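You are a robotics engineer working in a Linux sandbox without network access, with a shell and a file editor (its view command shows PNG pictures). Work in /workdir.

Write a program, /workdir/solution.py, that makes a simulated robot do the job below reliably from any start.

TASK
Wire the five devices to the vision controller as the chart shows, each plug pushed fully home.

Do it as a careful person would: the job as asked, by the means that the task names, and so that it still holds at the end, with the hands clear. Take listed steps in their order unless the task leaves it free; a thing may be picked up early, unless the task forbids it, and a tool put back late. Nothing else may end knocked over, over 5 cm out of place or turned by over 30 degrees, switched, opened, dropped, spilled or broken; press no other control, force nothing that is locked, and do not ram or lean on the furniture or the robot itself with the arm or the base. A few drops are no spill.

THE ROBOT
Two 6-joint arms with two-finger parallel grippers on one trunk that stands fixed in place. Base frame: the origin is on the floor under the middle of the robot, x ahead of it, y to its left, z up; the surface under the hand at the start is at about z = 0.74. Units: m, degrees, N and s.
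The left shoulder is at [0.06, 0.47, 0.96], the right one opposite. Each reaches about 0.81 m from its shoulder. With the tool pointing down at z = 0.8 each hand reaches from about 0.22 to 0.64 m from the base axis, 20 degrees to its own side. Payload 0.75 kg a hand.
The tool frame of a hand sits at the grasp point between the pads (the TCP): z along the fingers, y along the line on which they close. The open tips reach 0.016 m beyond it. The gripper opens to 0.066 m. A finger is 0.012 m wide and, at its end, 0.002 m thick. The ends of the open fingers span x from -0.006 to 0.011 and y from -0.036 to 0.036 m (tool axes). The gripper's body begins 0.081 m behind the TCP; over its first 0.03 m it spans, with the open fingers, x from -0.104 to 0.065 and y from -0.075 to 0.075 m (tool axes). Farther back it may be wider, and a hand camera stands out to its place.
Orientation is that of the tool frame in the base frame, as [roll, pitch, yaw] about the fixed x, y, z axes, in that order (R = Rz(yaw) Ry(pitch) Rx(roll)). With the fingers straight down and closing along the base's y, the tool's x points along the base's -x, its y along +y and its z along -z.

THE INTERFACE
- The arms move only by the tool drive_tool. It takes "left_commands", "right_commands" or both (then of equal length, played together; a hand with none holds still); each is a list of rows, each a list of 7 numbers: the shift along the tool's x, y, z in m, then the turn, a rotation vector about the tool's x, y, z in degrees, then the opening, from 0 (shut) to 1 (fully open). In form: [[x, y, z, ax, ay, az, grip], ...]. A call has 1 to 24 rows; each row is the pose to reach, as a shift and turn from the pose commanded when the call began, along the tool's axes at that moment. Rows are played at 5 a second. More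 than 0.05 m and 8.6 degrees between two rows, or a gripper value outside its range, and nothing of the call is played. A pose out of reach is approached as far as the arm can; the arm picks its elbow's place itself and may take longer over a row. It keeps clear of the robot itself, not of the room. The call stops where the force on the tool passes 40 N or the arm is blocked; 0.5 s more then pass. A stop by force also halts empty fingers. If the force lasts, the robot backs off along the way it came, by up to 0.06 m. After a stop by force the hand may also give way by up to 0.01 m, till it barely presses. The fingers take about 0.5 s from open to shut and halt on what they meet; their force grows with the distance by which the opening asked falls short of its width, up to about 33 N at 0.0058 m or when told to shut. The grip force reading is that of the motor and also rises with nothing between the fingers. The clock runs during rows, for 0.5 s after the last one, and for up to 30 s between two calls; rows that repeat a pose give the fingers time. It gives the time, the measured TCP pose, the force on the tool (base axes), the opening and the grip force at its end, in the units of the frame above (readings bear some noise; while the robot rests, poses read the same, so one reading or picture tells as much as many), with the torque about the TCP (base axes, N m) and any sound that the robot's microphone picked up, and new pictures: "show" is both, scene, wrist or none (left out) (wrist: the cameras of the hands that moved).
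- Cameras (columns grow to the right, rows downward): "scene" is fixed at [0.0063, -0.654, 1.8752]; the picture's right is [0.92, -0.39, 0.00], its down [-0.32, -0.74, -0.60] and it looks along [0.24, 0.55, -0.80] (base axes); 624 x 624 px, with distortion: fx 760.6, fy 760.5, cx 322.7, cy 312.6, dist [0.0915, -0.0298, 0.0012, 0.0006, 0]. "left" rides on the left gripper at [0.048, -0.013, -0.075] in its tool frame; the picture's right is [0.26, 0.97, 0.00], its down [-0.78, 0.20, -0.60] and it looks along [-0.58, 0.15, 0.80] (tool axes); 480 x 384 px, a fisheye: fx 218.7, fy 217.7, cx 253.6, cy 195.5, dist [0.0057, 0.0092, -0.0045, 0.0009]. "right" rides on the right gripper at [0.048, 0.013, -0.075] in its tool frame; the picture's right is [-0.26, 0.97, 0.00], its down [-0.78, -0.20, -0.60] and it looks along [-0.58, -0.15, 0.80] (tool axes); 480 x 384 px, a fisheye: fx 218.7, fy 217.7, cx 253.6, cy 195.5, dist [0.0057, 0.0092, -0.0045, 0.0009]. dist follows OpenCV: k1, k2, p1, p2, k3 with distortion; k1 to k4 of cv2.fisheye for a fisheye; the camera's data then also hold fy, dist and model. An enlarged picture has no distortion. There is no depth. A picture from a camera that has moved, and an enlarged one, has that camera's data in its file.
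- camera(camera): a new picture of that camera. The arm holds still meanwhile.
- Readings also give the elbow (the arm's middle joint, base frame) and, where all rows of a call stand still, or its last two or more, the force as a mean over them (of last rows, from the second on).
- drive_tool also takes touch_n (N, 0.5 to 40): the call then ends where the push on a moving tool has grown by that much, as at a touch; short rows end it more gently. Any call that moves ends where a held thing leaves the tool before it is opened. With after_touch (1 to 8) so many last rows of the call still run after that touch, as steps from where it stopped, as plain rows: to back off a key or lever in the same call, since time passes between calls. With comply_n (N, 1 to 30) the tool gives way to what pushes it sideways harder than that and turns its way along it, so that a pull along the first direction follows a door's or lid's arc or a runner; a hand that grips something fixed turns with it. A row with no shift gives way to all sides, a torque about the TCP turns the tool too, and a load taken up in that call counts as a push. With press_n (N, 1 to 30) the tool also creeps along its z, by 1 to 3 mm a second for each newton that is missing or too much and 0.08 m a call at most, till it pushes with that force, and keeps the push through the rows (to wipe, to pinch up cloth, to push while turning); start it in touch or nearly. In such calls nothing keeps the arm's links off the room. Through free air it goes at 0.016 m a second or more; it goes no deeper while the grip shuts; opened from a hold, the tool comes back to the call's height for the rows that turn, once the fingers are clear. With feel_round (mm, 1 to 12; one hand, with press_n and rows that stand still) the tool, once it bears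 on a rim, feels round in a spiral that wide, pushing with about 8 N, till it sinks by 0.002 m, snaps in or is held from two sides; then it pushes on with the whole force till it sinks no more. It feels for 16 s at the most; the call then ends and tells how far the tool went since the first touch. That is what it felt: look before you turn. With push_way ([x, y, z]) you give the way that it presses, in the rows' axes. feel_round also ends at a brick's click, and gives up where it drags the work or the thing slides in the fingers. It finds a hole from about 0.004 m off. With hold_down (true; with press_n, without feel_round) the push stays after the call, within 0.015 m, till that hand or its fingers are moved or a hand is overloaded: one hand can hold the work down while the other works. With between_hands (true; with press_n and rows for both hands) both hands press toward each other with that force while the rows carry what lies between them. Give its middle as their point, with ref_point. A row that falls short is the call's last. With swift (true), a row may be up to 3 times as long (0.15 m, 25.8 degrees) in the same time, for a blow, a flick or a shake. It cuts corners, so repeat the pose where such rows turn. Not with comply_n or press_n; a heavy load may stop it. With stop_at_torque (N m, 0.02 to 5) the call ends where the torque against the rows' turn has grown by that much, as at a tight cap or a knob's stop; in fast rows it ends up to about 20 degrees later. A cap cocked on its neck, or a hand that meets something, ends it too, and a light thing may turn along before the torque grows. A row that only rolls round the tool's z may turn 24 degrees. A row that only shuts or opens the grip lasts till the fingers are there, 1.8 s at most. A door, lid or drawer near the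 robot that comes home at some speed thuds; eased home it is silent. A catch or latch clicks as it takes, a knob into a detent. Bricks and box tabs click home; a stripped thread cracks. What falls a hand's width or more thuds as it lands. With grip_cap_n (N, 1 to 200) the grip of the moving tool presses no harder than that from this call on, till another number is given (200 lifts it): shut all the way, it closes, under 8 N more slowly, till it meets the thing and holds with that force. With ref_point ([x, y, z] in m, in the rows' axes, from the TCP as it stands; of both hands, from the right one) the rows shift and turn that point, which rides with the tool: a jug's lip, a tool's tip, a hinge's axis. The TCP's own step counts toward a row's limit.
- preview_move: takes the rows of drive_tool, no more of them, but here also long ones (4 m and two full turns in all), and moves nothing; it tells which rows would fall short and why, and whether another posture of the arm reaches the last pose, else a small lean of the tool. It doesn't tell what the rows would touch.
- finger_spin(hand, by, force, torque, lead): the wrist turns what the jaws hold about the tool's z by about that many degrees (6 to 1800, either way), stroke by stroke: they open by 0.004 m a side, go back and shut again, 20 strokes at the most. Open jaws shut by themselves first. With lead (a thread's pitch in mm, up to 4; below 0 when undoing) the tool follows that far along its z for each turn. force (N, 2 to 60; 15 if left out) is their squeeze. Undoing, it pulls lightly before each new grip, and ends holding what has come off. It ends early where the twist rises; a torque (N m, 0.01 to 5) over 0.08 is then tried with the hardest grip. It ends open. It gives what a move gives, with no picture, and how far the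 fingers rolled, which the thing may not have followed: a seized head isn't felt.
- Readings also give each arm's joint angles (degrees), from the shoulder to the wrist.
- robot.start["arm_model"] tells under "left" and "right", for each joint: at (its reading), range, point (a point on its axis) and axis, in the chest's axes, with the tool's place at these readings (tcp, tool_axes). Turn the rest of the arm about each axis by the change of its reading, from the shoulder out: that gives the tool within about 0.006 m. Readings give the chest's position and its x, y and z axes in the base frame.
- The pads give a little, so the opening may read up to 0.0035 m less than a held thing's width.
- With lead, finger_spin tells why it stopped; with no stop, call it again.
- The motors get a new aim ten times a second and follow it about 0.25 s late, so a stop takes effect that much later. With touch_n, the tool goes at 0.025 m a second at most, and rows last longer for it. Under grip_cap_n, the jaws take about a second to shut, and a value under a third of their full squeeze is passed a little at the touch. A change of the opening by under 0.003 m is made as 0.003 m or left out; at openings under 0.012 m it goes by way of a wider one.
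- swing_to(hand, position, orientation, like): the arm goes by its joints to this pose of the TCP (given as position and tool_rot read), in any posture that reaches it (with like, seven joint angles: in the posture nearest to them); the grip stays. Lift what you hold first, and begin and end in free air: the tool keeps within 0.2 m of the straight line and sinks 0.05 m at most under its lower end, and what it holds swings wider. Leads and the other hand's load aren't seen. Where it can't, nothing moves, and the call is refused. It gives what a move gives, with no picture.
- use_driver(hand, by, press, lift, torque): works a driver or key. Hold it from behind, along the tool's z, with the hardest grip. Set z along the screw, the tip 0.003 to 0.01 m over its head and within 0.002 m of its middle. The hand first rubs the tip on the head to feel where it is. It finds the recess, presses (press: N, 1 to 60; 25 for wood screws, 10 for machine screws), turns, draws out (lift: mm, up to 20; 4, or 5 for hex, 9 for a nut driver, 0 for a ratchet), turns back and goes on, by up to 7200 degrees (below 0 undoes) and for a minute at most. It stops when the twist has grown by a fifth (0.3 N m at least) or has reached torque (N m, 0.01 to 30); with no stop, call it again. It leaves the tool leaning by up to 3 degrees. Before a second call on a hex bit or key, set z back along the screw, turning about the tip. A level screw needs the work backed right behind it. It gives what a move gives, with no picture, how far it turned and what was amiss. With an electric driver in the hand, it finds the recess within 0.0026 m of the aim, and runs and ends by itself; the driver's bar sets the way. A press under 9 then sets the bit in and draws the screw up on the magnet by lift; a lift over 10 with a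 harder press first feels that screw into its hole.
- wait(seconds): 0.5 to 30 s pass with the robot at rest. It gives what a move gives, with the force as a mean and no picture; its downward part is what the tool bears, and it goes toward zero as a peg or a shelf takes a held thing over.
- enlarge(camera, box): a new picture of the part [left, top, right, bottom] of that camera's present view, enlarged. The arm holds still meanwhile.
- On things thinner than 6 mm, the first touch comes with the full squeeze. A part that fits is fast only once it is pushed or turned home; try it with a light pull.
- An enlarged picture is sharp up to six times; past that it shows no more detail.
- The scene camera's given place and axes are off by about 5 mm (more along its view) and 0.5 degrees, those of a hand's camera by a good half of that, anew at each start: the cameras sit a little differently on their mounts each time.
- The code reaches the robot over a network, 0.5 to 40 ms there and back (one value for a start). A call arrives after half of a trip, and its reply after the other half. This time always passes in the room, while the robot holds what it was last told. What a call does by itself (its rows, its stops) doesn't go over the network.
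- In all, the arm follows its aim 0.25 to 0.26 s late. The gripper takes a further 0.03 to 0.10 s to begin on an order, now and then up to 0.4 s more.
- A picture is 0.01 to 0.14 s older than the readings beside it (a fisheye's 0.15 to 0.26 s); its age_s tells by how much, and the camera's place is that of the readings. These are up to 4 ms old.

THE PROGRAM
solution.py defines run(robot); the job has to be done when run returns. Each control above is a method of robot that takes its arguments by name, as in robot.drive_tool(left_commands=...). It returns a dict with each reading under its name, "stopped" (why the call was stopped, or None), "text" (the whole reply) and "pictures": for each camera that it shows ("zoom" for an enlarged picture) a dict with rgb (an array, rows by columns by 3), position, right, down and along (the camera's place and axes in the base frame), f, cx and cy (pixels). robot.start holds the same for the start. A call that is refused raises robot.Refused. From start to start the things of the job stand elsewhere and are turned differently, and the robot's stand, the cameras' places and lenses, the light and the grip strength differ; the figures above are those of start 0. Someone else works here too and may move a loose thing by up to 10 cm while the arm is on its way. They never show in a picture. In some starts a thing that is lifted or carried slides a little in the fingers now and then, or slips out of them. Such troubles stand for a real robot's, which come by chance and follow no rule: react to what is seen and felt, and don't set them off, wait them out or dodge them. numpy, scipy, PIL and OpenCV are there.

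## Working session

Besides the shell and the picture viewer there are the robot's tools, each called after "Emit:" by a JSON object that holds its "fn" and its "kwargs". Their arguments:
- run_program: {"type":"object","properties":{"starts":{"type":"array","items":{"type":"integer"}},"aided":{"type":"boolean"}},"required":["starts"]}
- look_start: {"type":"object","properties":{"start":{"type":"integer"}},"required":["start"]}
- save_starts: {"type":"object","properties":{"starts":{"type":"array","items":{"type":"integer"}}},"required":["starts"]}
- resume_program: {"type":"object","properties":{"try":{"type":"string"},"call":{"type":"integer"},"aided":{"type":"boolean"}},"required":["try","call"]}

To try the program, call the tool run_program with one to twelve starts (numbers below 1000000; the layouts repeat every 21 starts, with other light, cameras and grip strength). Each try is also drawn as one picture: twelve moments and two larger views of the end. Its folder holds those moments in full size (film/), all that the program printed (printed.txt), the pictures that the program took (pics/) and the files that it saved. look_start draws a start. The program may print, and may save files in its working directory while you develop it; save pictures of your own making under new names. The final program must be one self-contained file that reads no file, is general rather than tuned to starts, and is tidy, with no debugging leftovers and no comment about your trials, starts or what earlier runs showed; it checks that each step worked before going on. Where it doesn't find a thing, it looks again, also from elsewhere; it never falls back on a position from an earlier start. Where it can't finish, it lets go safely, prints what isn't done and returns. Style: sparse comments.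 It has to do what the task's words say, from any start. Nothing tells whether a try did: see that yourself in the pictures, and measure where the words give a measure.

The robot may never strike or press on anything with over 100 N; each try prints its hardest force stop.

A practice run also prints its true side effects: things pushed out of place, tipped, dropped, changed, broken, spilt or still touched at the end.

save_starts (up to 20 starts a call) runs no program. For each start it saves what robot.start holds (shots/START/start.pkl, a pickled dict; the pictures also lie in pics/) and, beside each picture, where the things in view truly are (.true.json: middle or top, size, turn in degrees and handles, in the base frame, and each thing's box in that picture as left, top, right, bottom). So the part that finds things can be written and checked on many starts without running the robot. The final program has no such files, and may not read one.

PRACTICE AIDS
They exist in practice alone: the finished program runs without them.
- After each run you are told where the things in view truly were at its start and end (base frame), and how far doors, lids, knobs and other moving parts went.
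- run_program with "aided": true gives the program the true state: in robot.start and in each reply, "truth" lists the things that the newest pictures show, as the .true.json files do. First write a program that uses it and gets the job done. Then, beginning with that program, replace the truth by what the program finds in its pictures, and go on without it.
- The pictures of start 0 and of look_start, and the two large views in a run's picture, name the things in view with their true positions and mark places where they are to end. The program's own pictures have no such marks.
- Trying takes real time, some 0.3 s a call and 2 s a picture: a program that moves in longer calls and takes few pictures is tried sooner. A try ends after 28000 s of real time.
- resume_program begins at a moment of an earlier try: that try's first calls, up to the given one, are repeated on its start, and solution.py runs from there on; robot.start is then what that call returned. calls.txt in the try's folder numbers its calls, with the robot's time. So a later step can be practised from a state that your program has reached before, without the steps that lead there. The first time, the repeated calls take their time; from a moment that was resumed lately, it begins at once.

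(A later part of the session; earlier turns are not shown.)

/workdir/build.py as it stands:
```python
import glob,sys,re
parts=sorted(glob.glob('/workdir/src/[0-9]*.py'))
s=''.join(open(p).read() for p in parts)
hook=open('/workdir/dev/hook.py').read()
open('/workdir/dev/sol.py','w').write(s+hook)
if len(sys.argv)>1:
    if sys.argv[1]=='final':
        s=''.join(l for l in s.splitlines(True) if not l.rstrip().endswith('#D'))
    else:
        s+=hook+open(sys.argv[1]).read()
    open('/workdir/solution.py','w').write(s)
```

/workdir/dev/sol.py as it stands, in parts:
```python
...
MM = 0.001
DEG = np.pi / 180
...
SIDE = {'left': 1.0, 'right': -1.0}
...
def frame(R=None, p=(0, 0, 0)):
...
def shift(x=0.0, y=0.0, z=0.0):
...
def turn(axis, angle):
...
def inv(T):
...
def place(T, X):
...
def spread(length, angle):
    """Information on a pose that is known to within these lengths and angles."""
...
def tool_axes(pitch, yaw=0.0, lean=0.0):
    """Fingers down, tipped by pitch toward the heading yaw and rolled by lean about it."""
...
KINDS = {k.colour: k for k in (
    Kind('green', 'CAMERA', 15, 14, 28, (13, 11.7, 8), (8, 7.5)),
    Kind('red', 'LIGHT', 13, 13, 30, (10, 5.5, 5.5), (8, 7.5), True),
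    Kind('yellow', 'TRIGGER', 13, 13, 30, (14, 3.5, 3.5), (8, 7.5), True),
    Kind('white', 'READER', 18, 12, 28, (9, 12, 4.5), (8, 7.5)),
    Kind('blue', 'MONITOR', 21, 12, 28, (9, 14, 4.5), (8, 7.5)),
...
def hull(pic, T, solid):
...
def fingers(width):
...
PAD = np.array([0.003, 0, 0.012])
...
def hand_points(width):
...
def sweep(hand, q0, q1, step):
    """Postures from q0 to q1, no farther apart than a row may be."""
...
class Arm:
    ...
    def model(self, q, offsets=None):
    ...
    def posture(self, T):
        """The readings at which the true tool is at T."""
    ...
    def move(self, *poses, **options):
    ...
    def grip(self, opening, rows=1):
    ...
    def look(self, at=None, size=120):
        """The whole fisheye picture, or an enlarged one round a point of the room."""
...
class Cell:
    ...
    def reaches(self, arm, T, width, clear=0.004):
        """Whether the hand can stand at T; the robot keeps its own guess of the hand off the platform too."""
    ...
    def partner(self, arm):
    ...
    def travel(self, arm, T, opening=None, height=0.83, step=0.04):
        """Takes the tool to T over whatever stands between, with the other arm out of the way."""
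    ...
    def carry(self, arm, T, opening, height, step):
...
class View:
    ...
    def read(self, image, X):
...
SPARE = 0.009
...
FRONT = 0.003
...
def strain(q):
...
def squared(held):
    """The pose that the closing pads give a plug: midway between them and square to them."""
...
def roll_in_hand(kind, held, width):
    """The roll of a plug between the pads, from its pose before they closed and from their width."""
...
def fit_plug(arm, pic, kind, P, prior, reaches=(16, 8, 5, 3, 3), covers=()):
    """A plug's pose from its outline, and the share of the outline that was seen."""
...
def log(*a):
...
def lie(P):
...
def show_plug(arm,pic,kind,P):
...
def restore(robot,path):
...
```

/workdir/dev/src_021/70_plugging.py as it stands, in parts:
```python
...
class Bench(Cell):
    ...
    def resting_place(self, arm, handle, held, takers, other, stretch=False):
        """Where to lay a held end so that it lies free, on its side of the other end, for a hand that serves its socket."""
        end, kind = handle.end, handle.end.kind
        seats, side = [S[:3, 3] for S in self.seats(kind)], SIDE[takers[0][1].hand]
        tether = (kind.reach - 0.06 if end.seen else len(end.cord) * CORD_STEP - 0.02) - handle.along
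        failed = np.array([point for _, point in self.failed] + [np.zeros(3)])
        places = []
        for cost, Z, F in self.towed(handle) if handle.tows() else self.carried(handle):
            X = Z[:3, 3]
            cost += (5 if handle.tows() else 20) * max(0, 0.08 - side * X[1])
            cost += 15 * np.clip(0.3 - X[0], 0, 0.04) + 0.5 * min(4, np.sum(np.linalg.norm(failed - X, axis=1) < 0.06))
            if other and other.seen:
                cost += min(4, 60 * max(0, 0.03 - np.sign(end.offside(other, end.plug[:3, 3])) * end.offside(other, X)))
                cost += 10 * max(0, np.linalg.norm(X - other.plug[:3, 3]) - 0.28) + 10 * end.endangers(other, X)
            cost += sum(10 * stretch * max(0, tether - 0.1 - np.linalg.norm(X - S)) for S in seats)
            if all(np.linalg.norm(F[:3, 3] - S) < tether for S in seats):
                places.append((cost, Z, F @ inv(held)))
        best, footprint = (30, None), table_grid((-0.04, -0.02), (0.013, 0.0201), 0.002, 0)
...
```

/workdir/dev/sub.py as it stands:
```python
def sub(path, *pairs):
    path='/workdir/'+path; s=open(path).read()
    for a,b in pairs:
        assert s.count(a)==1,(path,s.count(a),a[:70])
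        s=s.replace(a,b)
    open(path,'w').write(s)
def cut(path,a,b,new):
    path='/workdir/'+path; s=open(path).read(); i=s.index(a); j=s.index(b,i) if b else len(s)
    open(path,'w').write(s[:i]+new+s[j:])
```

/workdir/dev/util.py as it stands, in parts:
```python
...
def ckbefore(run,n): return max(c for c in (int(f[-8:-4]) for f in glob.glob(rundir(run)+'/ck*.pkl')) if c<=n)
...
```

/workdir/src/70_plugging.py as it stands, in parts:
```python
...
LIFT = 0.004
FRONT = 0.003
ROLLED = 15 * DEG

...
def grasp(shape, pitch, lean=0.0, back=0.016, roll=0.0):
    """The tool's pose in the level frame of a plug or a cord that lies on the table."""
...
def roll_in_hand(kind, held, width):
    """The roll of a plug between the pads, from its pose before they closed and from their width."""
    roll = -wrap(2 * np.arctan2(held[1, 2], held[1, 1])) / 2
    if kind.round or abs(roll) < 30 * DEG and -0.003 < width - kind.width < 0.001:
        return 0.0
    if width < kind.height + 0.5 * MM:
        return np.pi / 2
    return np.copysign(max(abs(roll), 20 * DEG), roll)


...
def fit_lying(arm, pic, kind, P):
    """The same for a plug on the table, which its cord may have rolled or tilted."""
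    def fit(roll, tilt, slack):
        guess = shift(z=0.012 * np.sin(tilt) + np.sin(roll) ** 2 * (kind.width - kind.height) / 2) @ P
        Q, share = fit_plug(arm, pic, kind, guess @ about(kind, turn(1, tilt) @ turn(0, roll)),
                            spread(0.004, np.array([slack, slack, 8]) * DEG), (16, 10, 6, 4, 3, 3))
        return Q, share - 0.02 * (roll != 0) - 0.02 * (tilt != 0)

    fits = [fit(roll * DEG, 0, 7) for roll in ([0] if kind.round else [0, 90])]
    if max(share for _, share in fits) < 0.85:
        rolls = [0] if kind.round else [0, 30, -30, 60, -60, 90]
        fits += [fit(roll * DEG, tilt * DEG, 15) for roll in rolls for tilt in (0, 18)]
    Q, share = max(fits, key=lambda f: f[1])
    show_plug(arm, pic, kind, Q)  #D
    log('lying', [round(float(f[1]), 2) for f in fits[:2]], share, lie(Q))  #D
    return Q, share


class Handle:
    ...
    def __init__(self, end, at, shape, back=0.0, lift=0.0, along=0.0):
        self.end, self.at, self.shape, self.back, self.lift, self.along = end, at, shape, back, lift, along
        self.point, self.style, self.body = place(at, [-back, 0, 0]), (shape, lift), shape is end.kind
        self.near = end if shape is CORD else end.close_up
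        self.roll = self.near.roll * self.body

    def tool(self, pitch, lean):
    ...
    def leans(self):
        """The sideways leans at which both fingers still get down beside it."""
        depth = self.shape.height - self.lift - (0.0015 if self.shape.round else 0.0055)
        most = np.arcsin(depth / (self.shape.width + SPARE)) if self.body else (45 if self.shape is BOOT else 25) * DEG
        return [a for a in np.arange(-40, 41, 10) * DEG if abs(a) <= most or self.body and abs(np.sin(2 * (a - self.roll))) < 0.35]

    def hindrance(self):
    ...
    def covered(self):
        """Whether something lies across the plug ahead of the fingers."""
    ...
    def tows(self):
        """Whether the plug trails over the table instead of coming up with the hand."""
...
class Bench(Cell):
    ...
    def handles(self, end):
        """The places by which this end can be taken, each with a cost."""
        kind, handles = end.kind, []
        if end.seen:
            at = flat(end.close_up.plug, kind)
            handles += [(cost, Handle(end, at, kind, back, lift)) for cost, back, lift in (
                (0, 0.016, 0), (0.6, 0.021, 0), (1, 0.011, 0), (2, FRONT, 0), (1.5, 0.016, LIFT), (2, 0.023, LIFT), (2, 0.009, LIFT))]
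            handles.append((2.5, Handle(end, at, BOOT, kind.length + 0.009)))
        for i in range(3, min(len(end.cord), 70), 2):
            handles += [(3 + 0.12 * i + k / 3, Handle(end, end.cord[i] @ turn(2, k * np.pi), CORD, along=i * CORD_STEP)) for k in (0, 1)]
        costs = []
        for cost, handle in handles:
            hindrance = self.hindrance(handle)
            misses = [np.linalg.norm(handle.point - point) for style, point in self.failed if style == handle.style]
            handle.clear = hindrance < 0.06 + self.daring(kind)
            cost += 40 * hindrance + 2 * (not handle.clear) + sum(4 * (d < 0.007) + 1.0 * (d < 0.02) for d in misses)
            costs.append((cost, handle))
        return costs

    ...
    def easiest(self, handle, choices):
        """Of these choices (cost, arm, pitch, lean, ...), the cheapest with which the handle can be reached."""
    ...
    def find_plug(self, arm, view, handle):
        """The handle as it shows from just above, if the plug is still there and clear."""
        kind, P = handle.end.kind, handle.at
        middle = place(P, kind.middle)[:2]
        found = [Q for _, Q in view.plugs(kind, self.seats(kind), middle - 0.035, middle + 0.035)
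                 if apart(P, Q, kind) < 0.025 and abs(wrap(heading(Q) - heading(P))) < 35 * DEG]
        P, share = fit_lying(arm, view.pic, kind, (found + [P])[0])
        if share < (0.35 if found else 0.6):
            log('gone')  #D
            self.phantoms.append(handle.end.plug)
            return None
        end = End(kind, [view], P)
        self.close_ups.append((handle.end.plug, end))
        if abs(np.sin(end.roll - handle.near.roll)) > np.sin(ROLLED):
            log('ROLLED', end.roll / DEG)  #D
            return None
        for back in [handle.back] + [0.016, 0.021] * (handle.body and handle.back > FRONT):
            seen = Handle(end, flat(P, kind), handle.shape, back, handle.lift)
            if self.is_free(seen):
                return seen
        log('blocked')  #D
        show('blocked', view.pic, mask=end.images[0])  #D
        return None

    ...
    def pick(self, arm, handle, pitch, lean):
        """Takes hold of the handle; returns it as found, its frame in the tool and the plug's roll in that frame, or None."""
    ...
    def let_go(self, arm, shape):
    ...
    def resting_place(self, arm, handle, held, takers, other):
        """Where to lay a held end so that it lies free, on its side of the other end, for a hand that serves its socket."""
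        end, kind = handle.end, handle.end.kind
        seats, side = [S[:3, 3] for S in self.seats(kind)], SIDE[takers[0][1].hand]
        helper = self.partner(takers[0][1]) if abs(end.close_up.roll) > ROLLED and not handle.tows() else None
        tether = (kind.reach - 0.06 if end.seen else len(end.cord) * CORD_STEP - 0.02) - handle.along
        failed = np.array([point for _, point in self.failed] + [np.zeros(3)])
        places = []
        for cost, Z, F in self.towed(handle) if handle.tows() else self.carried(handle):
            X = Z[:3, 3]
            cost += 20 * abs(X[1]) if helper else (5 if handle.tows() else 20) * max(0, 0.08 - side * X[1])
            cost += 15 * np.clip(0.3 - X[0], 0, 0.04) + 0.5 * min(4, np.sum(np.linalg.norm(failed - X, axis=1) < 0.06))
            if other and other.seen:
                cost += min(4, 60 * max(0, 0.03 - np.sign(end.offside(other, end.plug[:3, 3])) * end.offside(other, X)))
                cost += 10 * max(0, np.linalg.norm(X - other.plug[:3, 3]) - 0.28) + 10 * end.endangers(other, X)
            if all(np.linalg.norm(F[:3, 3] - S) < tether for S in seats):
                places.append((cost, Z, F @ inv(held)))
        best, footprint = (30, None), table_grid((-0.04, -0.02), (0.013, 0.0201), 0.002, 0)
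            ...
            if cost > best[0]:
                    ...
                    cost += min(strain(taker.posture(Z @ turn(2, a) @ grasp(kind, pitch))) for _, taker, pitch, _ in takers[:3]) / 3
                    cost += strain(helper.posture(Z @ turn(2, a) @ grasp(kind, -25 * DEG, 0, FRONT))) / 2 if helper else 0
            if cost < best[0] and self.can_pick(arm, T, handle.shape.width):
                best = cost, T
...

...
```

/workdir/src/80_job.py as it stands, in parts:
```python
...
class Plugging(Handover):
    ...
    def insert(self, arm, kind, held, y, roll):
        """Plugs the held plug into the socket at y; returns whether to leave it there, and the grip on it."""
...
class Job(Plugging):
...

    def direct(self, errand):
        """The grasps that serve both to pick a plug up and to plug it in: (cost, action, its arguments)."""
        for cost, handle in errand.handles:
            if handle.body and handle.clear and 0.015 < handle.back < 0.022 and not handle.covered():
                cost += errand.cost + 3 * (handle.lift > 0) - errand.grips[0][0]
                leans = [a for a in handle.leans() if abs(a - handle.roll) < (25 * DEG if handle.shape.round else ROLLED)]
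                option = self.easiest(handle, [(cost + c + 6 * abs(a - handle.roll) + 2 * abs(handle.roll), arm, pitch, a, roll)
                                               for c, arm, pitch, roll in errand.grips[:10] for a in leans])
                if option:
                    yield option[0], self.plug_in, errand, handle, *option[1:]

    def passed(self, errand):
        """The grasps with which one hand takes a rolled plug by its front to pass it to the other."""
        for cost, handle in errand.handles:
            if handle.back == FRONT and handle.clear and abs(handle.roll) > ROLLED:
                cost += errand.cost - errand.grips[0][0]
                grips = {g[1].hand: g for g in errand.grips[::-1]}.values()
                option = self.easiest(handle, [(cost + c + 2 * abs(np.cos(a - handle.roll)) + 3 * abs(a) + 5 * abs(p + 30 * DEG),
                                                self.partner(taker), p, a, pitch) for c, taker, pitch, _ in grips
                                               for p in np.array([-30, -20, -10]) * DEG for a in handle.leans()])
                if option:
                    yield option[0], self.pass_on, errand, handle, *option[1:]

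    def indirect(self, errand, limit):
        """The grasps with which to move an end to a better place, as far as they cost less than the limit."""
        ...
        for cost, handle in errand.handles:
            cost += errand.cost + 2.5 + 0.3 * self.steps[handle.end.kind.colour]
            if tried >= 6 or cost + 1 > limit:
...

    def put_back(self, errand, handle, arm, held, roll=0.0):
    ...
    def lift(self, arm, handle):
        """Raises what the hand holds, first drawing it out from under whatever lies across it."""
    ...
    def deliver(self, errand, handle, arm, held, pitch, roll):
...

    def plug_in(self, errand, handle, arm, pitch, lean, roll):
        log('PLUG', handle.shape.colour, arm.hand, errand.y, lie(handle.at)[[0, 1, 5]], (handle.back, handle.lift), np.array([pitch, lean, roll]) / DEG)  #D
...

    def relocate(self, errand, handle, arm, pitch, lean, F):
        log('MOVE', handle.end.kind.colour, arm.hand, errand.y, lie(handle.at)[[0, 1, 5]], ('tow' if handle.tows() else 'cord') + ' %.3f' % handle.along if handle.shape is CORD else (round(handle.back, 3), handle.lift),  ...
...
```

```bash
cd /workdir && cp -r src dev/src_025 && cat > src/75_handover.py <<'E'


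# ---------------------------------------------------------------- passing a plug from hand to hand

class Handover(Bench):
    """A plug that its cord holds on its side can't be gripped by its sides on the table, but it can in the air."""

    def meeting_place(self, giver, held, taker, G, rolls):
        """At which of these rolls about the plug the taker best comes with the grasp G, and the plug's pose for that."""
        start, options = giver.pose @ held, []
        sides = [turn(0, a * DEG) for a in rolls if (held @ turn(0, a * DEG))[2, 2] > -0.2]
        for D, yaw, tilt, roll in product(sides, range(-180, 180, 30), (-30, 0, 30), range(-105, 106, 15)):
            R = turn(2, yaw * DEG) @ turn(1, tilt * DEG) @ turn(0, roll * DEG) @ inv(D)
            hands = (taker, D @ G), (giver, inv(held))
            if any((R @ T)[2, 2] > 0.15 or (R @ T)[1, 2] * SIDE[arm.hand] > -0.2 for arm, T in hands):
                continue
            for X in product((0.33, 0.39), (-0.06, 0, 0.06), (0.85, 0.89, 0.93)):
                P = frame(None, X) @ R
                cost = 3 * np.linalg.norm(X - start[:3, 3]) + (abs(yaw) + abs(tilt)) / 150 + (R @ D @ G)[2, 2]
                options.append((cost + sum(strain(arm.posture(P @ T)) for arm, T in hands), D, P))
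        for _, D, P in sorted(options, key=lambda o: o[0])[:300]:
            poses = [(arm, P @ T @ shift(z=-z)) for arm, T in ((taker, D @ G), (giver, inv(held))) for z in (0, 0.1)]
            if all(self.reaches(arm, T, 0.03, 0.025) for arm, T in poses):
                return D, P
        return None, None

    def offer(self, giver, held, taker, kind, G, rolls):
        """Holds the plug out to the taker; returns its pose in the fingers, in which it may tip over, and the side to come from."""
        for _ in range(3):
            width = giver.width
            D, P = self.meeting_place(giver, held, taker, G, rolls)
            if P is None or not self.travel(giver, P @ inv(held), step=0.025) or giver.width < kind.height - 0.004:
                break
            log('meet', lie(P), lie(held)[3:], lie(D)[3], giver.width * 1000)  #D
            if abs(giver.width - width) < 0.0015:
                return held, D
            held = squared(held) @ turn(0, roll_in_hand(kind, squared(held), giver.width))
        return held, None

    def find_offered(self, taker, giver, kind, P, held, first):
        """The pose of the plug in the giver's fingers as the taker's camera shows it, or None."""
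        pic = taker.look(place(P, kind.middle), 160 if first else 120)

        def fit(guess, slack):
            covers = [hull(pic, inv(taker.camera) @ guess @ inv(held), finger)[1] for finger in fingers(giver.width)]
            return fit_plug(taker, pic, kind, guess, spread(0.004, np.array([slack, 5, 5]) * DEG), (20, 12, 8, 5, 3, 3), covers)

        fits = [fit(P, 7)]
        if first and fits[0][1] < 0.8:
            fits += [fit(P @ shift(*d), 7) for d in product(np.arange(-2, 3) * 0.006, (-0.008, 0, 0.008), (-0.008, 0, 0.008))]
        Q, share = max(fits, key=lambda f: f[1])
        if share < 0.8:
            Q, share = max([(Q, share)] + [fit(Q @ turn(0, a * DEG), 15) for a in (-25, 25)], key=lambda f: f[1])
        show_plug(taker, pic, kind, Q)  #D
        log('offered', fits[0][1], share, inv(P) @ Q)  #D
        return Q if share > 0.45 else None

    def take_offered(self, taker, giver, kind, held, G, width):
        """Closes the taker's fingers on the plug; returns its pose in them, or None with them open."""
        P = giver.pose @ held
        for height in (0.055, 0.025):
            taker.move(P @ G @ shift(z=-height), step=0.015)
            P = self.find_offered(taker, giver, kind, P, held, height > 0.03)
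            if P is None:
                return None
        before = giver.pose
        taker.move(P @ G, step=0.006, learn=0)
        P = giver.pose @ inv(before) @ P
        log('down', inv(P @ G) @ taker.pose, taker.force)  #D
        if (inv(P @ G) @ taker.pose)[2, 3] < -0.004:
            return None
        held = inv(taker.pose) @ P
        taker.grip(0, rows=3)
        log('grip', taker.width * 1000, taker.force, giver.force)  #D
        if -0.003 < taker.width - width < 0.001:
            return held
        taker.grip(width + 2 * SPARE, rows=2)
        return None

    def hand_over(self, giver, held, taker, kind, pitch, backs, rolls):
        """The taker grips the plug at one of these places and rolls; returns the plug's level frame in its tool, or None."""
        grasps = [shift(-back) @ tool_axes(pitch) @ frame(None, -PAD) for back in backs]
        held, D = self.offer(giver, held, taker, kind, grasps[0], rolls)
        if D is None:
            return None
        width = kind.width if abs(D[1, 1]) > 0.5 else kind.height
        clear = giver.pose @ held @ D @ grasps[0] @ shift(z=-0.1)
        self.carry(taker, clear, width + 1.5 * SPARE, 0.95, 0.048)
        for G in grasps:
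            taken = self.take_offered(taker, giver, kind, held, D @ G, width)
            if taken is not None:
                giver.grip(giver.width + 0.006, rows=2)
                giver.move(giver.pose @ shift(z=-0.1), step=0.015, hold=0, learn=0)
                return squared(taken @ D)
        taker.move(clear, step=0.015, hold=0, learn=0)
        return None
E
cat > dev/t33.py <<'E'
from util import *
from scipy.spatial import cKDTree
job=restore(None,'/workdir/runs/021_start17/ck%04d.pkl'%ckbefore('021_start17',646))
k=KINDS['blue']
def G(back,p): return shift(-back)@tool_axes(p*DEG)@frame(None,-PAD)
for S in job.arms.values():
    H=job.partner(S); s=SIDE[S.hand]
    for a in job.arms.values(): a.fix=np.eye(4)
    cases=[('first r=%d p=%d'%(r,p),S,H,inv(G(0.023,p))@turn(0,r*DEG),G(FRONT,-25),(90,270)) for r in (90,35,-35,55,-55) for p in (30,)]
    cases+=[('second r=%d'%r,H,S,inv(G(FRONT,p))@turn(0,r*DEG),G(0.023,28),(0,180)) for r,p in ((90,-25),(0,-25),(0,-10),(35,-20),(-35,-20))]
    for name,g,t,held,GG,rolls in cases:
        g.q=g.posture(shift(0.35,0.1*SIDE[g.hand],0.79)@tool_axes(0.3)); t0=time.time()
        D,P=job.meeting_place(g,held,t,GG,rolls)
        if P is None: print(S.hand,name,'NONE'); continue
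        Tg,Tt=P@inv(held),P@D@GG
        park=t.posture(shift(0.335, 0.22*SIDE[t.hand], 1.17) @ tool_axes(0, -15*DEG*SIDE[t.hand]))
        goal=t.posture(Tt@shift(z=-0.1)); tree=cKDTree(place(Tg,hand_points(0.012)))
        dmin=min(tree.query(place(t.model(q),hand_points(0.03)))[0].min() for q in sweep(t.hand,park,goal,0.02))
        print(S.hand,name,lie(P).round(),'D',lie(D)[3].round(),'qg',(g.posture(Tg)/DEG).round(),'qt',(t.posture(Tt)/DEG).round(),'z %.2f %.2f'%(Tg[2,2],Tt[2,2]),'path %.3f'%dmin,'%.1fs'%(time.time()-t0))
E
python3 build.py && cd dev && python3 t33.py
```

```text
left first r=90 p=30 [390.  60. 890.   0.   0. -30.] D 90.0 qg [ -32.   37.  116. -119.   76.   68.] qt [ 44.  46.  95. 140.  63. -59.] z -0.00 -0.00 path 0.087 0.3s
left first r=35 p=30 [330.  60. 850. -60.   0. -30.] D 90.0 qg [ -37.   45.  124. -127.   87.   80.] qt [51. 38. 79. 49. 46. 54.] z 0.08 -0.78 path 0.096 0.4s
left first r=-35 p=30 [330. -60. 930.  45.   0. -90.] D -90.0 qg [-79.  31. 106. 118.  55. -57.] qt [ 36.  37.  71.  53.  93. 136.] z -0.15 -0.64 path 0.096 0.6s
left first r=55 p=30 [330.  60. 850. -30.   0. -30.] D 90.0 qg [ -37.   38.  126. -125.   76.   81.] qt [ 50.  36. 101. 119.  36. -27.] z -0.08 -0.45 path 0.098 0.3s
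left first r=-55 p=30 [ 330.   60.  850.   30.    0. -150.] D -90.0 qg [ -34.   40.  120. -121.   75. -109.] qt [ 49.  37.  99. 113.  39. 129.] z -0.08 -0.45 path 0.098 0.3s
left second r=90 [330. -60. 850. 165.   0.   0.] D 180.0 qg [ 30.  42. 102.  93.  77. -42.] qt [-74.  37.  77.  31.  46. -93.] z -0.23 -0.85 path 0.092 0.7s
left second r=0 [390. -60. 890.  90.   0. -30.] D 180.0 qg [ 31.  38. 115. 131.  76. -64.] qt [ -45.   45.   96. -125.   65.   61.] z 0.00 -0.00 path 0.094 0.1s
left second r=0 [390. -60. 890.  75.  30. -30.] D 180.0 qg [ 34.  31. 121. 140.  64. -34.] qt [ -46.   42.   99. -128.   60.   28.] z -0.13 -0.04 path 0.098 0.2s
left second r=35 [390. -60. 850. 120.   0. -30.] D 180.0 qg [ 33.  41. 117. 137.  72. -68.] qt [ -48.   39.   96. -105.   37.   56.] z -0.08 -0.44 path 0.098 0.3s
left second r=-35 [ 330.  -60.  850. -120.    0. -150.] D 180.0 qg [ 32.  41. 115. 116.  78. 115.] qt [ -49.   37.   99. -105.   39. -152.] z -0.08 -0.44 path 0.098 0.3s
right first r=90 p=30 [390. -60. 890. 180.   0.  30.] D 90.0 qg [ 29.  37. 116. 124.  79. -63.] qt [ -47.   46.   95. -134.   60.   64.] z 0.00 -0.00 path 0.087 0.3s
right first r=35 p=30 [330.  60. 930. -45.   0.  90.] D 90.0 qg [  76.   31.  106. -112.   57.   62.] qt [ -39.   37.   71.  -47.   91. -130.] z -0.15 -0.64 path 0.096 0.5s
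right first r=-35 p=30 [330. -60. 850.  60.   0.  30.] D -90.0 qg [ 35.  44. 124. 133.  89. -74.] qt [-54.  39.  79. -43.  43. -49.] z 0.08 -0.78 path 0.096 0.4s
right first r=55 p=30 [330. -60. 850. -30.   0. 150.] D 90.0 qg [ 31.  40. 120. 126.  77. 114.] qt [ -52.   37.   99. -107.   36. -124.] z -0.08 -0.45 path 0.098 0.4s
right first r=-55 p=30 [390. -60. 850.  30.   0.  30.] D -90.0 qg [ 29.  41. 115. 123.  76. -68.] qt [ -47.   41.   89. -100.   36.   21.] z -0.08 -0.45 path 0.098 0.4s
right second r=90 [330.  60. 890.  15.   0.   0.] D 0.0 qg [-33.  36. 103. -86.  75.  42.] qt [ 71.  34.  75. -23.  53.  95.] z -0.23 -0.85 path 0.092 1.0s
right second r=0 [330.  60. 850. -90.   0.  30.] D 180.0 qg [ -39.   42.  124. -133.   79.   81.] qt [ 48.  47. 105. 140.  72. -66.] z -0.00 -0.00 path 0.091 0.3s
right second r=0 [390.  60. 890. -75.  30.  30.] D 180.0 qg [ -37.   31.  121. -134.   61.   39.] qt [ 43.  42.  99. 134.  63. -23.] z -0.13 -0.04 path 0.098 0.4s
right second r=35 [330.  60. 850. 105.   0. 150.] D 180.0 qg [ -36.   33.  116. -104.   60. -113.] qt [ 46.  41. 103. 132.  54. 130.] z -0.32 -0.23 path 0.090 0.3s
right second r=-35 [ 390.   60.  850. -120.    0.   30.] D 180.0 qg [ -36.   41.  117. -131.   69.   73.] qt [ 45.  38.  96. 111.  40. -51.] z -0.08 -0.44 path 0.098 0.4s
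```

```bash
cd /workdir && cat > /tmp/e1.py <<'E'
import sys; sys.path.insert(0,'dev')
from sub import *
P='src/70_plugging.py'
sub(P,('FRONT = 0.003\n','FRONT, REAR = 0.003, 0.023\n'),
('''    if kind.round or abs(roll) < 30 * DEG and -0.003 < width - kind.width < 0.001:
        return 0.0
    if width < kind.height + 0.5 * MM:
        return np.pi / 2
''','''    if not kind.round and width < (kind.width + kind.height) / 2 - 1.2 * MM:
        return np.pi / 2
    if kind.round or np.cos(4 * roll) > -0.5 and -0.002 < width - kind.width < 0.001:
        return 0.0
'''),
('if max(share for _, share in fits) < 0.85:\n        rolls','if max(share for _, share in fits) < 0.9:\n        rolls'),
('''        self.roll = self.near.roll * self.body
''','''        self.roll, self.rolled = self.near.roll * self.body, abs(end.close_up.roll) > ROLLED
'''),
('''        return [a for a in np.arange(-40, 41, 10) * DEG if abs(a) <= most or self.body and abs(np.sin(2 * (a - self.roll))) < 0.35]
''','''        most += 10 * DEG * (self.body and self.rolled and not self.lift)
        return [a for a in np.arange(-40, 41, 10) * DEG if abs(a) <= most]

    def skew(self, lean):
        """The cost of a lean: the pads had best meet a pair of faces squarely."""
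        return 3 * abs(lean) + 1.5 * abs(np.sin(2 * (lean - self.roll))) * self.body
'''),
('''(0, 0.016, 0), (0.6, 0.021, 0), (1, 0.011, 0), (2, FRONT, 0), (1.5, 0.016, LIFT), (2, 0.023, LIFT), (2, 0.009, LIFT))]''',
'''(0, 0.016, 0), (0.6, 0.021, 0), (1, 0.011, 0), (1, REAR, 0), (2, FRONT, 0),
                (1.5, 0.016, LIFT), (2, REAR, LIFT), (2, 0.009, LIFT))]'''),
('''        if abs(np.sin(end.roll - handle.near.roll)) > np.sin(ROLLED):
''','''        if abs(end.roll) > ROLLED and handle.near is handle.end:
'''),
('[0.016, 0.021] * (handle.body and handle.back > FRONT):','[0.016, 0.021] * (FRONT < handle.back < REAR):'),
('''        helper = self.partner(takers[0][1]) if abs(end.close_up.roll) > ROLLED and not handle.tows() else None
''',''),
('cost += 20 * abs(X[1]) if helper else (5 if handle.tows() else 20) * max(0, 0.08 - side * X[1])','cost += (5 if handle.tows() else 20) * max(0, 0.08 - side * X[1])'),
('''                    cost += strain(helper.posture(Z @ turn(2, a) @ grasp(kind, -25 * DEG, 0, FRONT))) / 2 if helper else 0
''',''))
P='src/80_job.py'
s=open(P).read()
a=s.index('    def direct(self'); b=s.index('    def indirect(self')
s=s[:a]+'''    def direct(self, errand):
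        """The grasps with which the hand that serves the socket takes the plug: (cost, action, its arguments)."""
        for cost, handle in errand.handles:
            suits = handle.back == REAR if handle.rolled else 0.015 < handle.back < 0.022 and not handle.covered()
            if handle.body and handle.clear and suits:
                cost += errand.cost + (1 if handle.rolled else 3 * (handle.lift > 0)) - errand.grips[0][0]
                option = self.easiest(handle, [(cost + c + handle.skew(a), arm, pitch, a, roll)
                                               for c, arm, pitch, roll in errand.grips[:10] for a in handle.leans()])
                if option:
                    yield option[0], self.plug_in, errand, handle, *option[1:]

    def passed(self, errand):
        """The grasps with which the other hand takes the plug by its front to pass it on."""
        for cost, handle in errand.handles:
            if handle.back == FRONT and handle.clear:
                cost += errand.cost + (-1 if handle.rolled else 6) - errand.grips[0][0]
                grips = {g[1].hand: g for g in errand.grips[::-1]}.values()
                option = self.easiest(handle, [(cost + c + handle.skew(a) + 5 * abs(p + 30 * DEG), self.partner(taker), p, a, pitch)
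                                               for c, taker, pitch, _ in grips
                                               for p in np.array([-30, -20, -10]) * DEG for a in handle.leans()])
                if option:
                    yield option[0], self.pass_on, errand, handle, *option[1:]

'''+s[b:]
a=s.index('    def plug_in(self'); b=s.index('    def relocate(self')
s=s[:a]+'''    def relay(self, errand, handle, giver, held, rolled, pitch):
        """Passes a plug that is held by its front to the hand that plugs it in."""
        kind, taker = handle.shape, self.partner(giver)
        sides = range(0, 360, 90 if kind.round else 180)
        taken = self.hand_over(giver, held @ turn(0, rolled), taker, kind, pitch, (REAR, REAR + 0.003), sides)
        if taken is None:
            self.put_back(errand, handle, giver, held, rolled)
            return False
        return self.deliver(errand, handle, taker, taken, pitch, 0.0)

    def plug_in(self, errand, handle, arm, pitch, lean, roll):
        log('PLUG', handle.shape.colour, arm.hand, errand.y, lie(handle.at)[[0, 1, 5]], (handle.back, handle.lift), np.array([pitch, lean, roll, handle.roll]) / DEG)  #D
        taken, helper = self.pick(arm, handle, pitch, lean), self.partner(arm)
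        if taken is None:
            return False
        seen, held, rolled = taken
        if rolled and seen.back < REAR:
            self.let_go(arm, handle.shape)
            seen.end.roll = rolled
            self.close_ups.append((handle.end.plug, seen.end))
            return False
        self.lift(arm, seen)
        if not rolled:
            return self.deliver(errand, handle, arm, held, pitch, roll)
        taken = self.hand_over(arm, held @ turn(0, rolled), helper, handle.shape, -25 * DEG, (FRONT, FRONT - 0.002), (90, 270))
        if taken is None:
            self.put_back(errand, handle, arm, held, rolled)
            return False
        return self.relay(errand, handle, helper, taken, np.pi / 2, pitch)

    def pass_on(self, errand, handle, giver, pitch, lean, taker_pitch):
        log('PASS', handle.shape.colour, giver.hand, errand.y, lie(handle.at)[[0, 1, 5]], (handle.back, handle.lift), np.array([pitch, lean, handle.roll, taker_pitch]) / DEG)  #D
        taken = self.pick(giver, handle, pitch, lean)
        if taken is None:
            return False
        self.lift(giver, taken[0])
        return self.relay(errand, handle, giver, *taken[1:], taker_pitch)

'''+s[b:]
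open(P,'w').write(s)
sub(P,('cost += errand.cost + 2.5 + 0.3 * self.steps[handle.end.kind.colour]','cost += errand.cost + 2.5 + 3 * handle.rolled + 0.3 * self.steps[handle.end.kind.colour]'))
E
python3 /tmp/e1.py && grep -n "handle.near is handle.end\|close_up" src/*.py && python3 build.py dev/res.py && python3 dev/tv.py 025_start7 2 234 270 302 339
```

```text
src/65_table.py:139:        self.roll, self.close_up = 0.0 if kind.round else roll_of(plug), self
src/70_plugging.py:88:        self.near = end if shape is CORD else end.close_up
src/70_plugging.py:89:        self.roll, self.rolled = self.near.roll * self.body, abs(end.close_up.roll) > ROLLED
src/70_plugging.py:143:        self.failed, self.phantoms, self.close_ups, self.steps = [], [], [], dict.fromkeys(KINDS, 0)
src/70_plugging.py:167:        for end, (P, close_up) in product(ends, self.close_ups):
src/70_plugging.py:168:            if close_up.kind is kind and apart(P, end.plug, kind) < 0.008:
src/70_plugging.py:169:                end.close_up = close_up
src/70_plugging.py:194:            at = flat(end.close_up.plug, kind)
src/70_plugging.py:250:        self.close_ups.append((handle.end.plug, end))
src/70_plugging.py:251:        if abs(end.roll) > ROLLED and handle.near is handle.end:
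src/70_plugging.py:322:        self.close_ups = []
src/80_job.py:304:            self.close_ups.append((handle.end.plug, seen.end))
src/80_job.py:365:            known, blind = len(self.close_ups), handle.near is handle.end
src/80_job.py:367:            if not action(errand, handle, *how) and not (blind and len(self.close_ups) > known):
```

View /workdir/view/b.png

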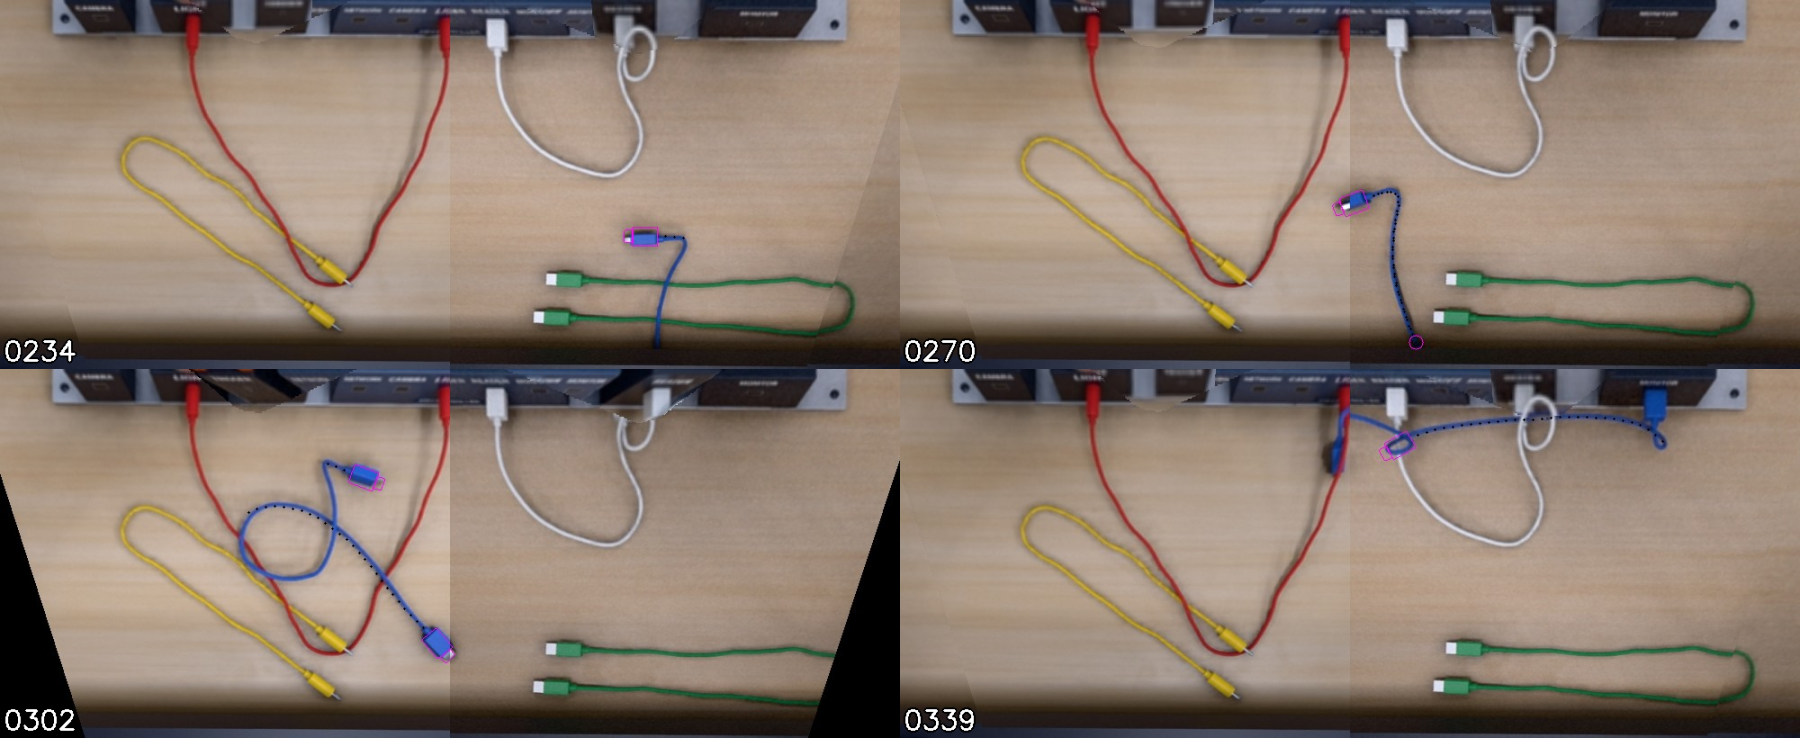

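Emit:
{"fn": "resume_program", "kwargs": {"try": "runs/021_start11", "call": 288}}

```text
start 11: the program ran to its end; ended at 823 s after 187 calls; force stops 1, the hardest at 52 N; side effects: monitor lead a is still touched; monitor lead is still touched; picture: runs/026_start11/film.png
truly, at the start (base frame, m): green lead middle [0.263, -0.258, 0.743]; green plug middle [0.188, -0.088, 0.747], turned 17.0 degrees; green plug middle [0.232, -0.086, 0.747], turned 17.0 degrees; red lead middle [0.483, -0.301, 0.743]; red plug middle [0.451, -0.143, 0.746], turned 23.0 degrees; red plug middle [0.494, -0.137, 0.746], turned 23.0 degrees; yellow lead middle [0.338, 0.177, 0.743]; yellow plug middle [0.353, 0.017, 0.746], turned -166.0 degrees; yellow plug middle [0.393, 0.034, 0.746], turned -168.0 degrees; white lead middle [0.342, 0.235, 0.746]; white plug middle [0.404, 0.113, 0.747], turned -144.0 degrees; white plug middle [0.435, 0.144, 0.746], turned -145.0 degrees; blue lead middle [0.268, 0.169, 0.744]; blue plug middle [0.237, 0.007, 0.746], turned 176.0 degrees; blue plug middle [0.281, 0.022, 0.746], turned 178.0 degrees
truly, at the end (base frame, m): green lead middle [0.263, -0.258, 0.743]; green plug middle [0.188, -0.088, 0.747], turned 17.0 degrees; green plug middle [0.232, -0.087, 0.747], turned 17.0 degrees; red lead middle [0.459, 0.173, 0.777]; red plug middle [0.501, 0.281, 0.782], turned -92.0 degrees; red plug middle [0.501, 0.022, 0.782], turned -88.0 degrees; yellow lead middle [0.345, 0.133, 0.743]; yellow plug middle [0.326, -0.027, 0.747], turned -175.0 degrees; yellow plug middle [0.378, -0.016, 0.747], turned -172.0 degrees; white lead middle [0.417, -0.06, 0.774]; white plug middle [0.501, -0.195, 0.782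], turned -91.0 degrees; white plug middle [0.5, -0.064, 0.782], turned -98.0 degrees; blue lead middle [0.347, -0.008, 0.793]; blue plug middle [0.156, -0.006, 0.757], turned 174.0 degrees; blue plug middle [0.501, -0.111, 0.782], turned -88.0 degrees
```

```bash
cd /workdir; grep -v -E "face|push|touch|option" runs/026_start11/log.txt | cut -c1-190; python3 dev/vv.py 026 4 11:305-345
```

```text
288 CHECKPOINT blue
293 ends blue 0.80 0.78 (True, '[286.0 -73.0 180.0]', 49) (True, '[168.9 -25.0 -150.0]', 60)
293 errands (-0.33, 1.0) (-0.11, 6.8) 7.1p 7.7p 11.6p
293 PLUG blue right -0.11 [286.0 -73.0 180.0] (0.016, 0) [25.0 0.0 -0.0 0.0]
296 lying [0.5, 0.17] 0.982 [285.9 -76.2 746.8 41.2 0.6 -176.1]
296 ROLLED 41.2
296 CHECKPOINT blue
301 ends blue 0.81 0.78 (True, '[286.0 -72.8 180.0]', 49) (True, '[167.9 -25.8 -150.0]', 60)
301 errands (-0.33, 1.0) (-0.11, 6.9) 10.7p 11.6p
301 PLUG blue right -0.11 [285.9 -76.2 -176.1] (0.023, 0) [25.0 0.0 -0.0 41.2]
304 lying [0.53, 0.26] 0.971 [285.9 -76.5 747.5 42.3 0.3 -176.0]
304 hindrance 0.023 0
306 lying [0.42, 0.08] 0.955 [285.8 -76.5 747.6 42.1 0.3 -175.7]
307 down [-0.1 0.5 -0.4] [-4.2 -5.8 1.7]
308 grip 22.3
308 inhand 42.2
312 meet [330.0 -60.0 850.0 -30.0 0.0 150.0] [-137.8 -25.3 -180.0] 90 22.6
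316 offered 0.91 0.91 [-2.3 1.7 2.5 3.7 1.7 1.2]
318 offered 0.611 0.611 [1.4 -0.2 0.3 -0.3 0.2 0.9]
319 down [0.3 0.3 0.3 0.0 0.2 0.1] [-3.2 4.7 2.6]
320 grip 10.8 [-2.3 4.0 2.6] [1.3 0.2 -2.7]
327 meet [330.0 -60.0 890.0 15.0 0.0 0.0] [-90.0 25.2 -180.0] 0 10.8
330 offered 0.968 0.968 [3.7 1.1 2.8 -0.4 0.6 2.0]
332 offered 0.943 0.943 [0.4 0.1 -0.3 0.3 -1.0 0.1]
333 down [0.3 0.3 -0.5 -0.1 0.1 0.1] [-0.1 -0.1 2.9]
334 grip 19.9 [0.7 1.5 4.4] [-3.0 2.1 1.1]
340 held 0.883 [-1.4 -0.1 1.5 0.3 -0.4 0.3]
341 near [-13.6 0.1 0.2 0.1 -0.1 0.1] F [-4.6 -5.1 1.7] w 19.9
342 held 0.957 [-0.7 0.0 0.2 0.1 0.9 -0.2]
343 at [-4.9 0.2 0.0 -0.2 -0.0 -0.0] F [-4.3 -5.8 0.7] w 19.9
344 held 0.959 [-0.2 0.0 0.1 0.1 0.2 -0.1]
345 at [-3.1 -0.2 -0.5 -0.0 0.1 -0.2] F [-3.7 -6.0 2.4] w 19.9
346 at [-2.9 0.8 0.7 0.2 -0.2 0.3] F [-4.2 -4.8 1.6] w 19.9
347 at [-3.1 -0.3 0.1 -0.0 -0.0 -0.0] F [-4.8 -5.2 2.2] w 19.9
351 felt [1.0 2.2 -1.9 0.1 2.4 2.5] F [-14.4 2.3 3.1] w 19.9
352 anchored [0.9 3.2 -1.3 0.1 2.6 2.5] F [-5.8 -4.8 0.6] w 19.9
353 held 0.932 [-1.0 0.0 1.5 -0.0 -3.6 0.1]
353 missed [0.3 3.9 -0.5 0.0 -0.9 2.7] F [-5.8 -4.8 0.6] w 19.9
355 near [-14.6 0.4 0.8 0.2 0.2 -0.1] F [-4.9 -5.2 1.2] w 19.9
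356 held 0.978 [-0.0 0.0 0.1 0.0 -0.3 0.0]
357 at [-5.6 1.3 -0.6 -0.0 0.2 0.3] F [-5.4 -5.0 1.0] w 19.9
358 held 0.976 [0.1 -0.0 -0.1 0.0 0.0 -0.0]
359 at [-2.3 -1.9 0.3 0.0 -0.0 -0.4] F [-4.2 -5.9 0.2] w 19.9
360 at [-3.4 1.9 0.3 -0.1 -0.0 0.1] F [-4.6 -5.2 0.9] w 19.9
361 at [-3.3 -0.9 0.3 0.0 -0.0 0.1] F [-4.3 -5.6 1.8] w 19.9
362 at [-3.6 0.1 -0.1 -0.1 0.1 0.0] F [-4.9 -6.0 1.0] w 19.9
366 held 0.962 [-0.1 0.0 0.1 -0.1 0.1 0.0]
366 missed [0.4 3.1 -1.6 -0.2 0.7 0.3] F [-15.6 -7.5 4.3] w 19.9
368 near [-13.5 1.3 0.4 0.1 0.0 0.1] F [-5.6 -5.4 1.2] w 19.9
369 held 0.967 [0.0 0.0 0.1 0.0 -0.2 -0.0]
370 at [-4.5 -0.9 -0.1 0.1 0.0 -0.1] F [-4.9 -6.0 0.8] w 19.9
371 held 0.958 [0.0 -0.0 -0.0 0.1 -0.1 -0.0]
372 at [-2.5 0.9 0.3 0.1 -0.3 0.2] F [-3.3 -5.2 1.8] w 19.9
373 at [-3.4 -0.8 -0.6 -0.0 0.0 0.0] F [-4.7 -5.5 0.8] w 19.9
374 at [-3.1 0.1 0.3 -0.0 0.1 -0.1] F [-4.5 -5.8 2.2] w 19.9
380 HEARD snap
381 relax [9.0 -1.1 0.4] [-1.2 6.2 -0.1]
384 gap 8 0.79 [-0.0 -0.3 0.0 1.5 0.5 1.6]
384 CHECKPOINT blue
392 ends blue (False, '[173.3 10.0 -153.8]', 76)
392 errands (-0.33, 0.0) 8.4h 7.9h
392 MOVE blue left -0.33 [214.6 27.9 -157.4] hoist 0.045 [30.0 0.0] 9 to [332.3 132.7 772.5]
399 cord 0.792 [0.0 10.0 12.0 0.0 0.0 5.0]
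399 hindrance 0 0
399 hindrance 0 0
401 down [-0.3 -1.0 1.1] [-1.5 3.6 2.2]
402 grip 2.4
404 STOP left stopped in row 22 (left hand): the force on the tool passed its limit at 52 N (the readings are from after the stop); the commanded pose is now the measured one []
404 lay [280.5 -77.5 953.0 157.7 -1.9 13.8] 2.4
406 CHECKPOINT blue
416 ends blue (False, '[173.7 15.0 -145.7]', 112)
416 errands (-0.33, 0.0) 8.6h 8.4h
416 MOVE blue left -0.33 [221.0 43.0 -155.4] hoist 0.055 [30.0 0.0] 9 to [331.4 133.9 772.3]
423 gone
423 CHECKPOINT blue
432 ends blue (False, '[170.8 12.3 -149.3]', 113)
432 errands (-0.33, 0.0) 10.1h 10.1h 8.7h
432 MOVE blue left -0.33 [246.7 50.2 -158.5] hoist 0.085 [10.0 0.0] 9 to [340.3 118.5 773.9]
438 gone
438 CHECKPOINT blue
447 ends blue (False, '[170.7 12.2 -152.5]', 113)
447 errands (-0.33, 0.0) 9.3h
447 MOVE blue left -0.33 [201.8 28.2 -153.8] hoist 0.035 [30.0 -10.0] 9 to [326.5 142.5 771.5]
454 gone
454 CHECKPOINT blue
463 ends blue (False, '[172.6 12.7 -154.3]', 111)
463 errands (-0.33, 0.0) 10.0h
463 MOVE blue left -0.33 [222.7 35.2 -159.7] hoist 0.055 [20.0 0.0] 9 to [334.1 129.5 772.8]
470 gone
470 SEATED 5
475 END real 908 cpu 49.5
8
```

View /workdir/view/a.png

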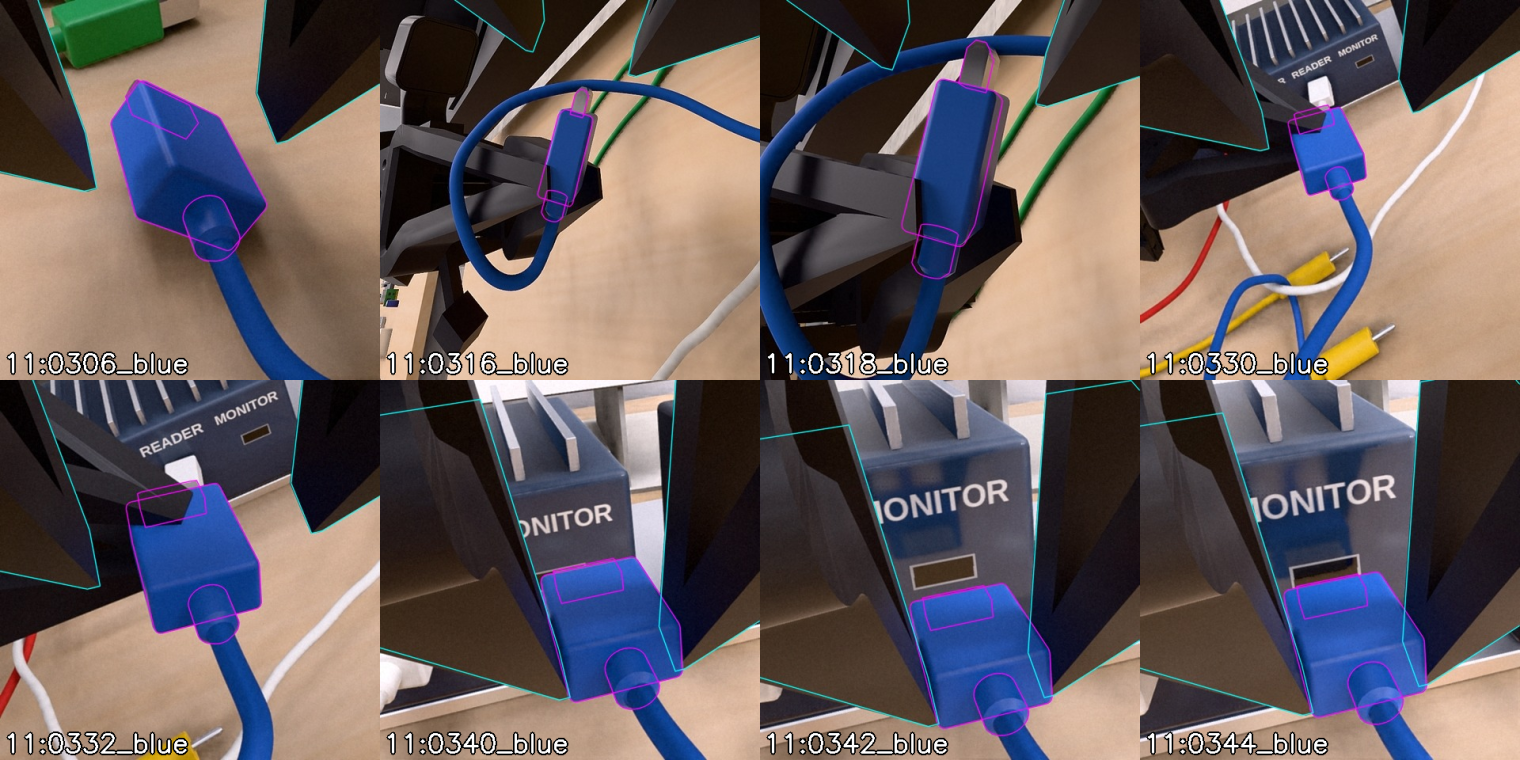

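```bash
cd /workdir && python3 dev/tv.py 026_start11 2 301 392 416 475; ls runs/026_start11/film; python3 dev/vv.py 026 4 11:399-470
```

```text
00_494s.png
01_523s.png
02_556s.png
03_588s.png
04_620s.png
05_654s.png
06_654s.png
07_691s.png
08_727s.png
09_767s.png
10_812s.png
11_823s.png
5
```

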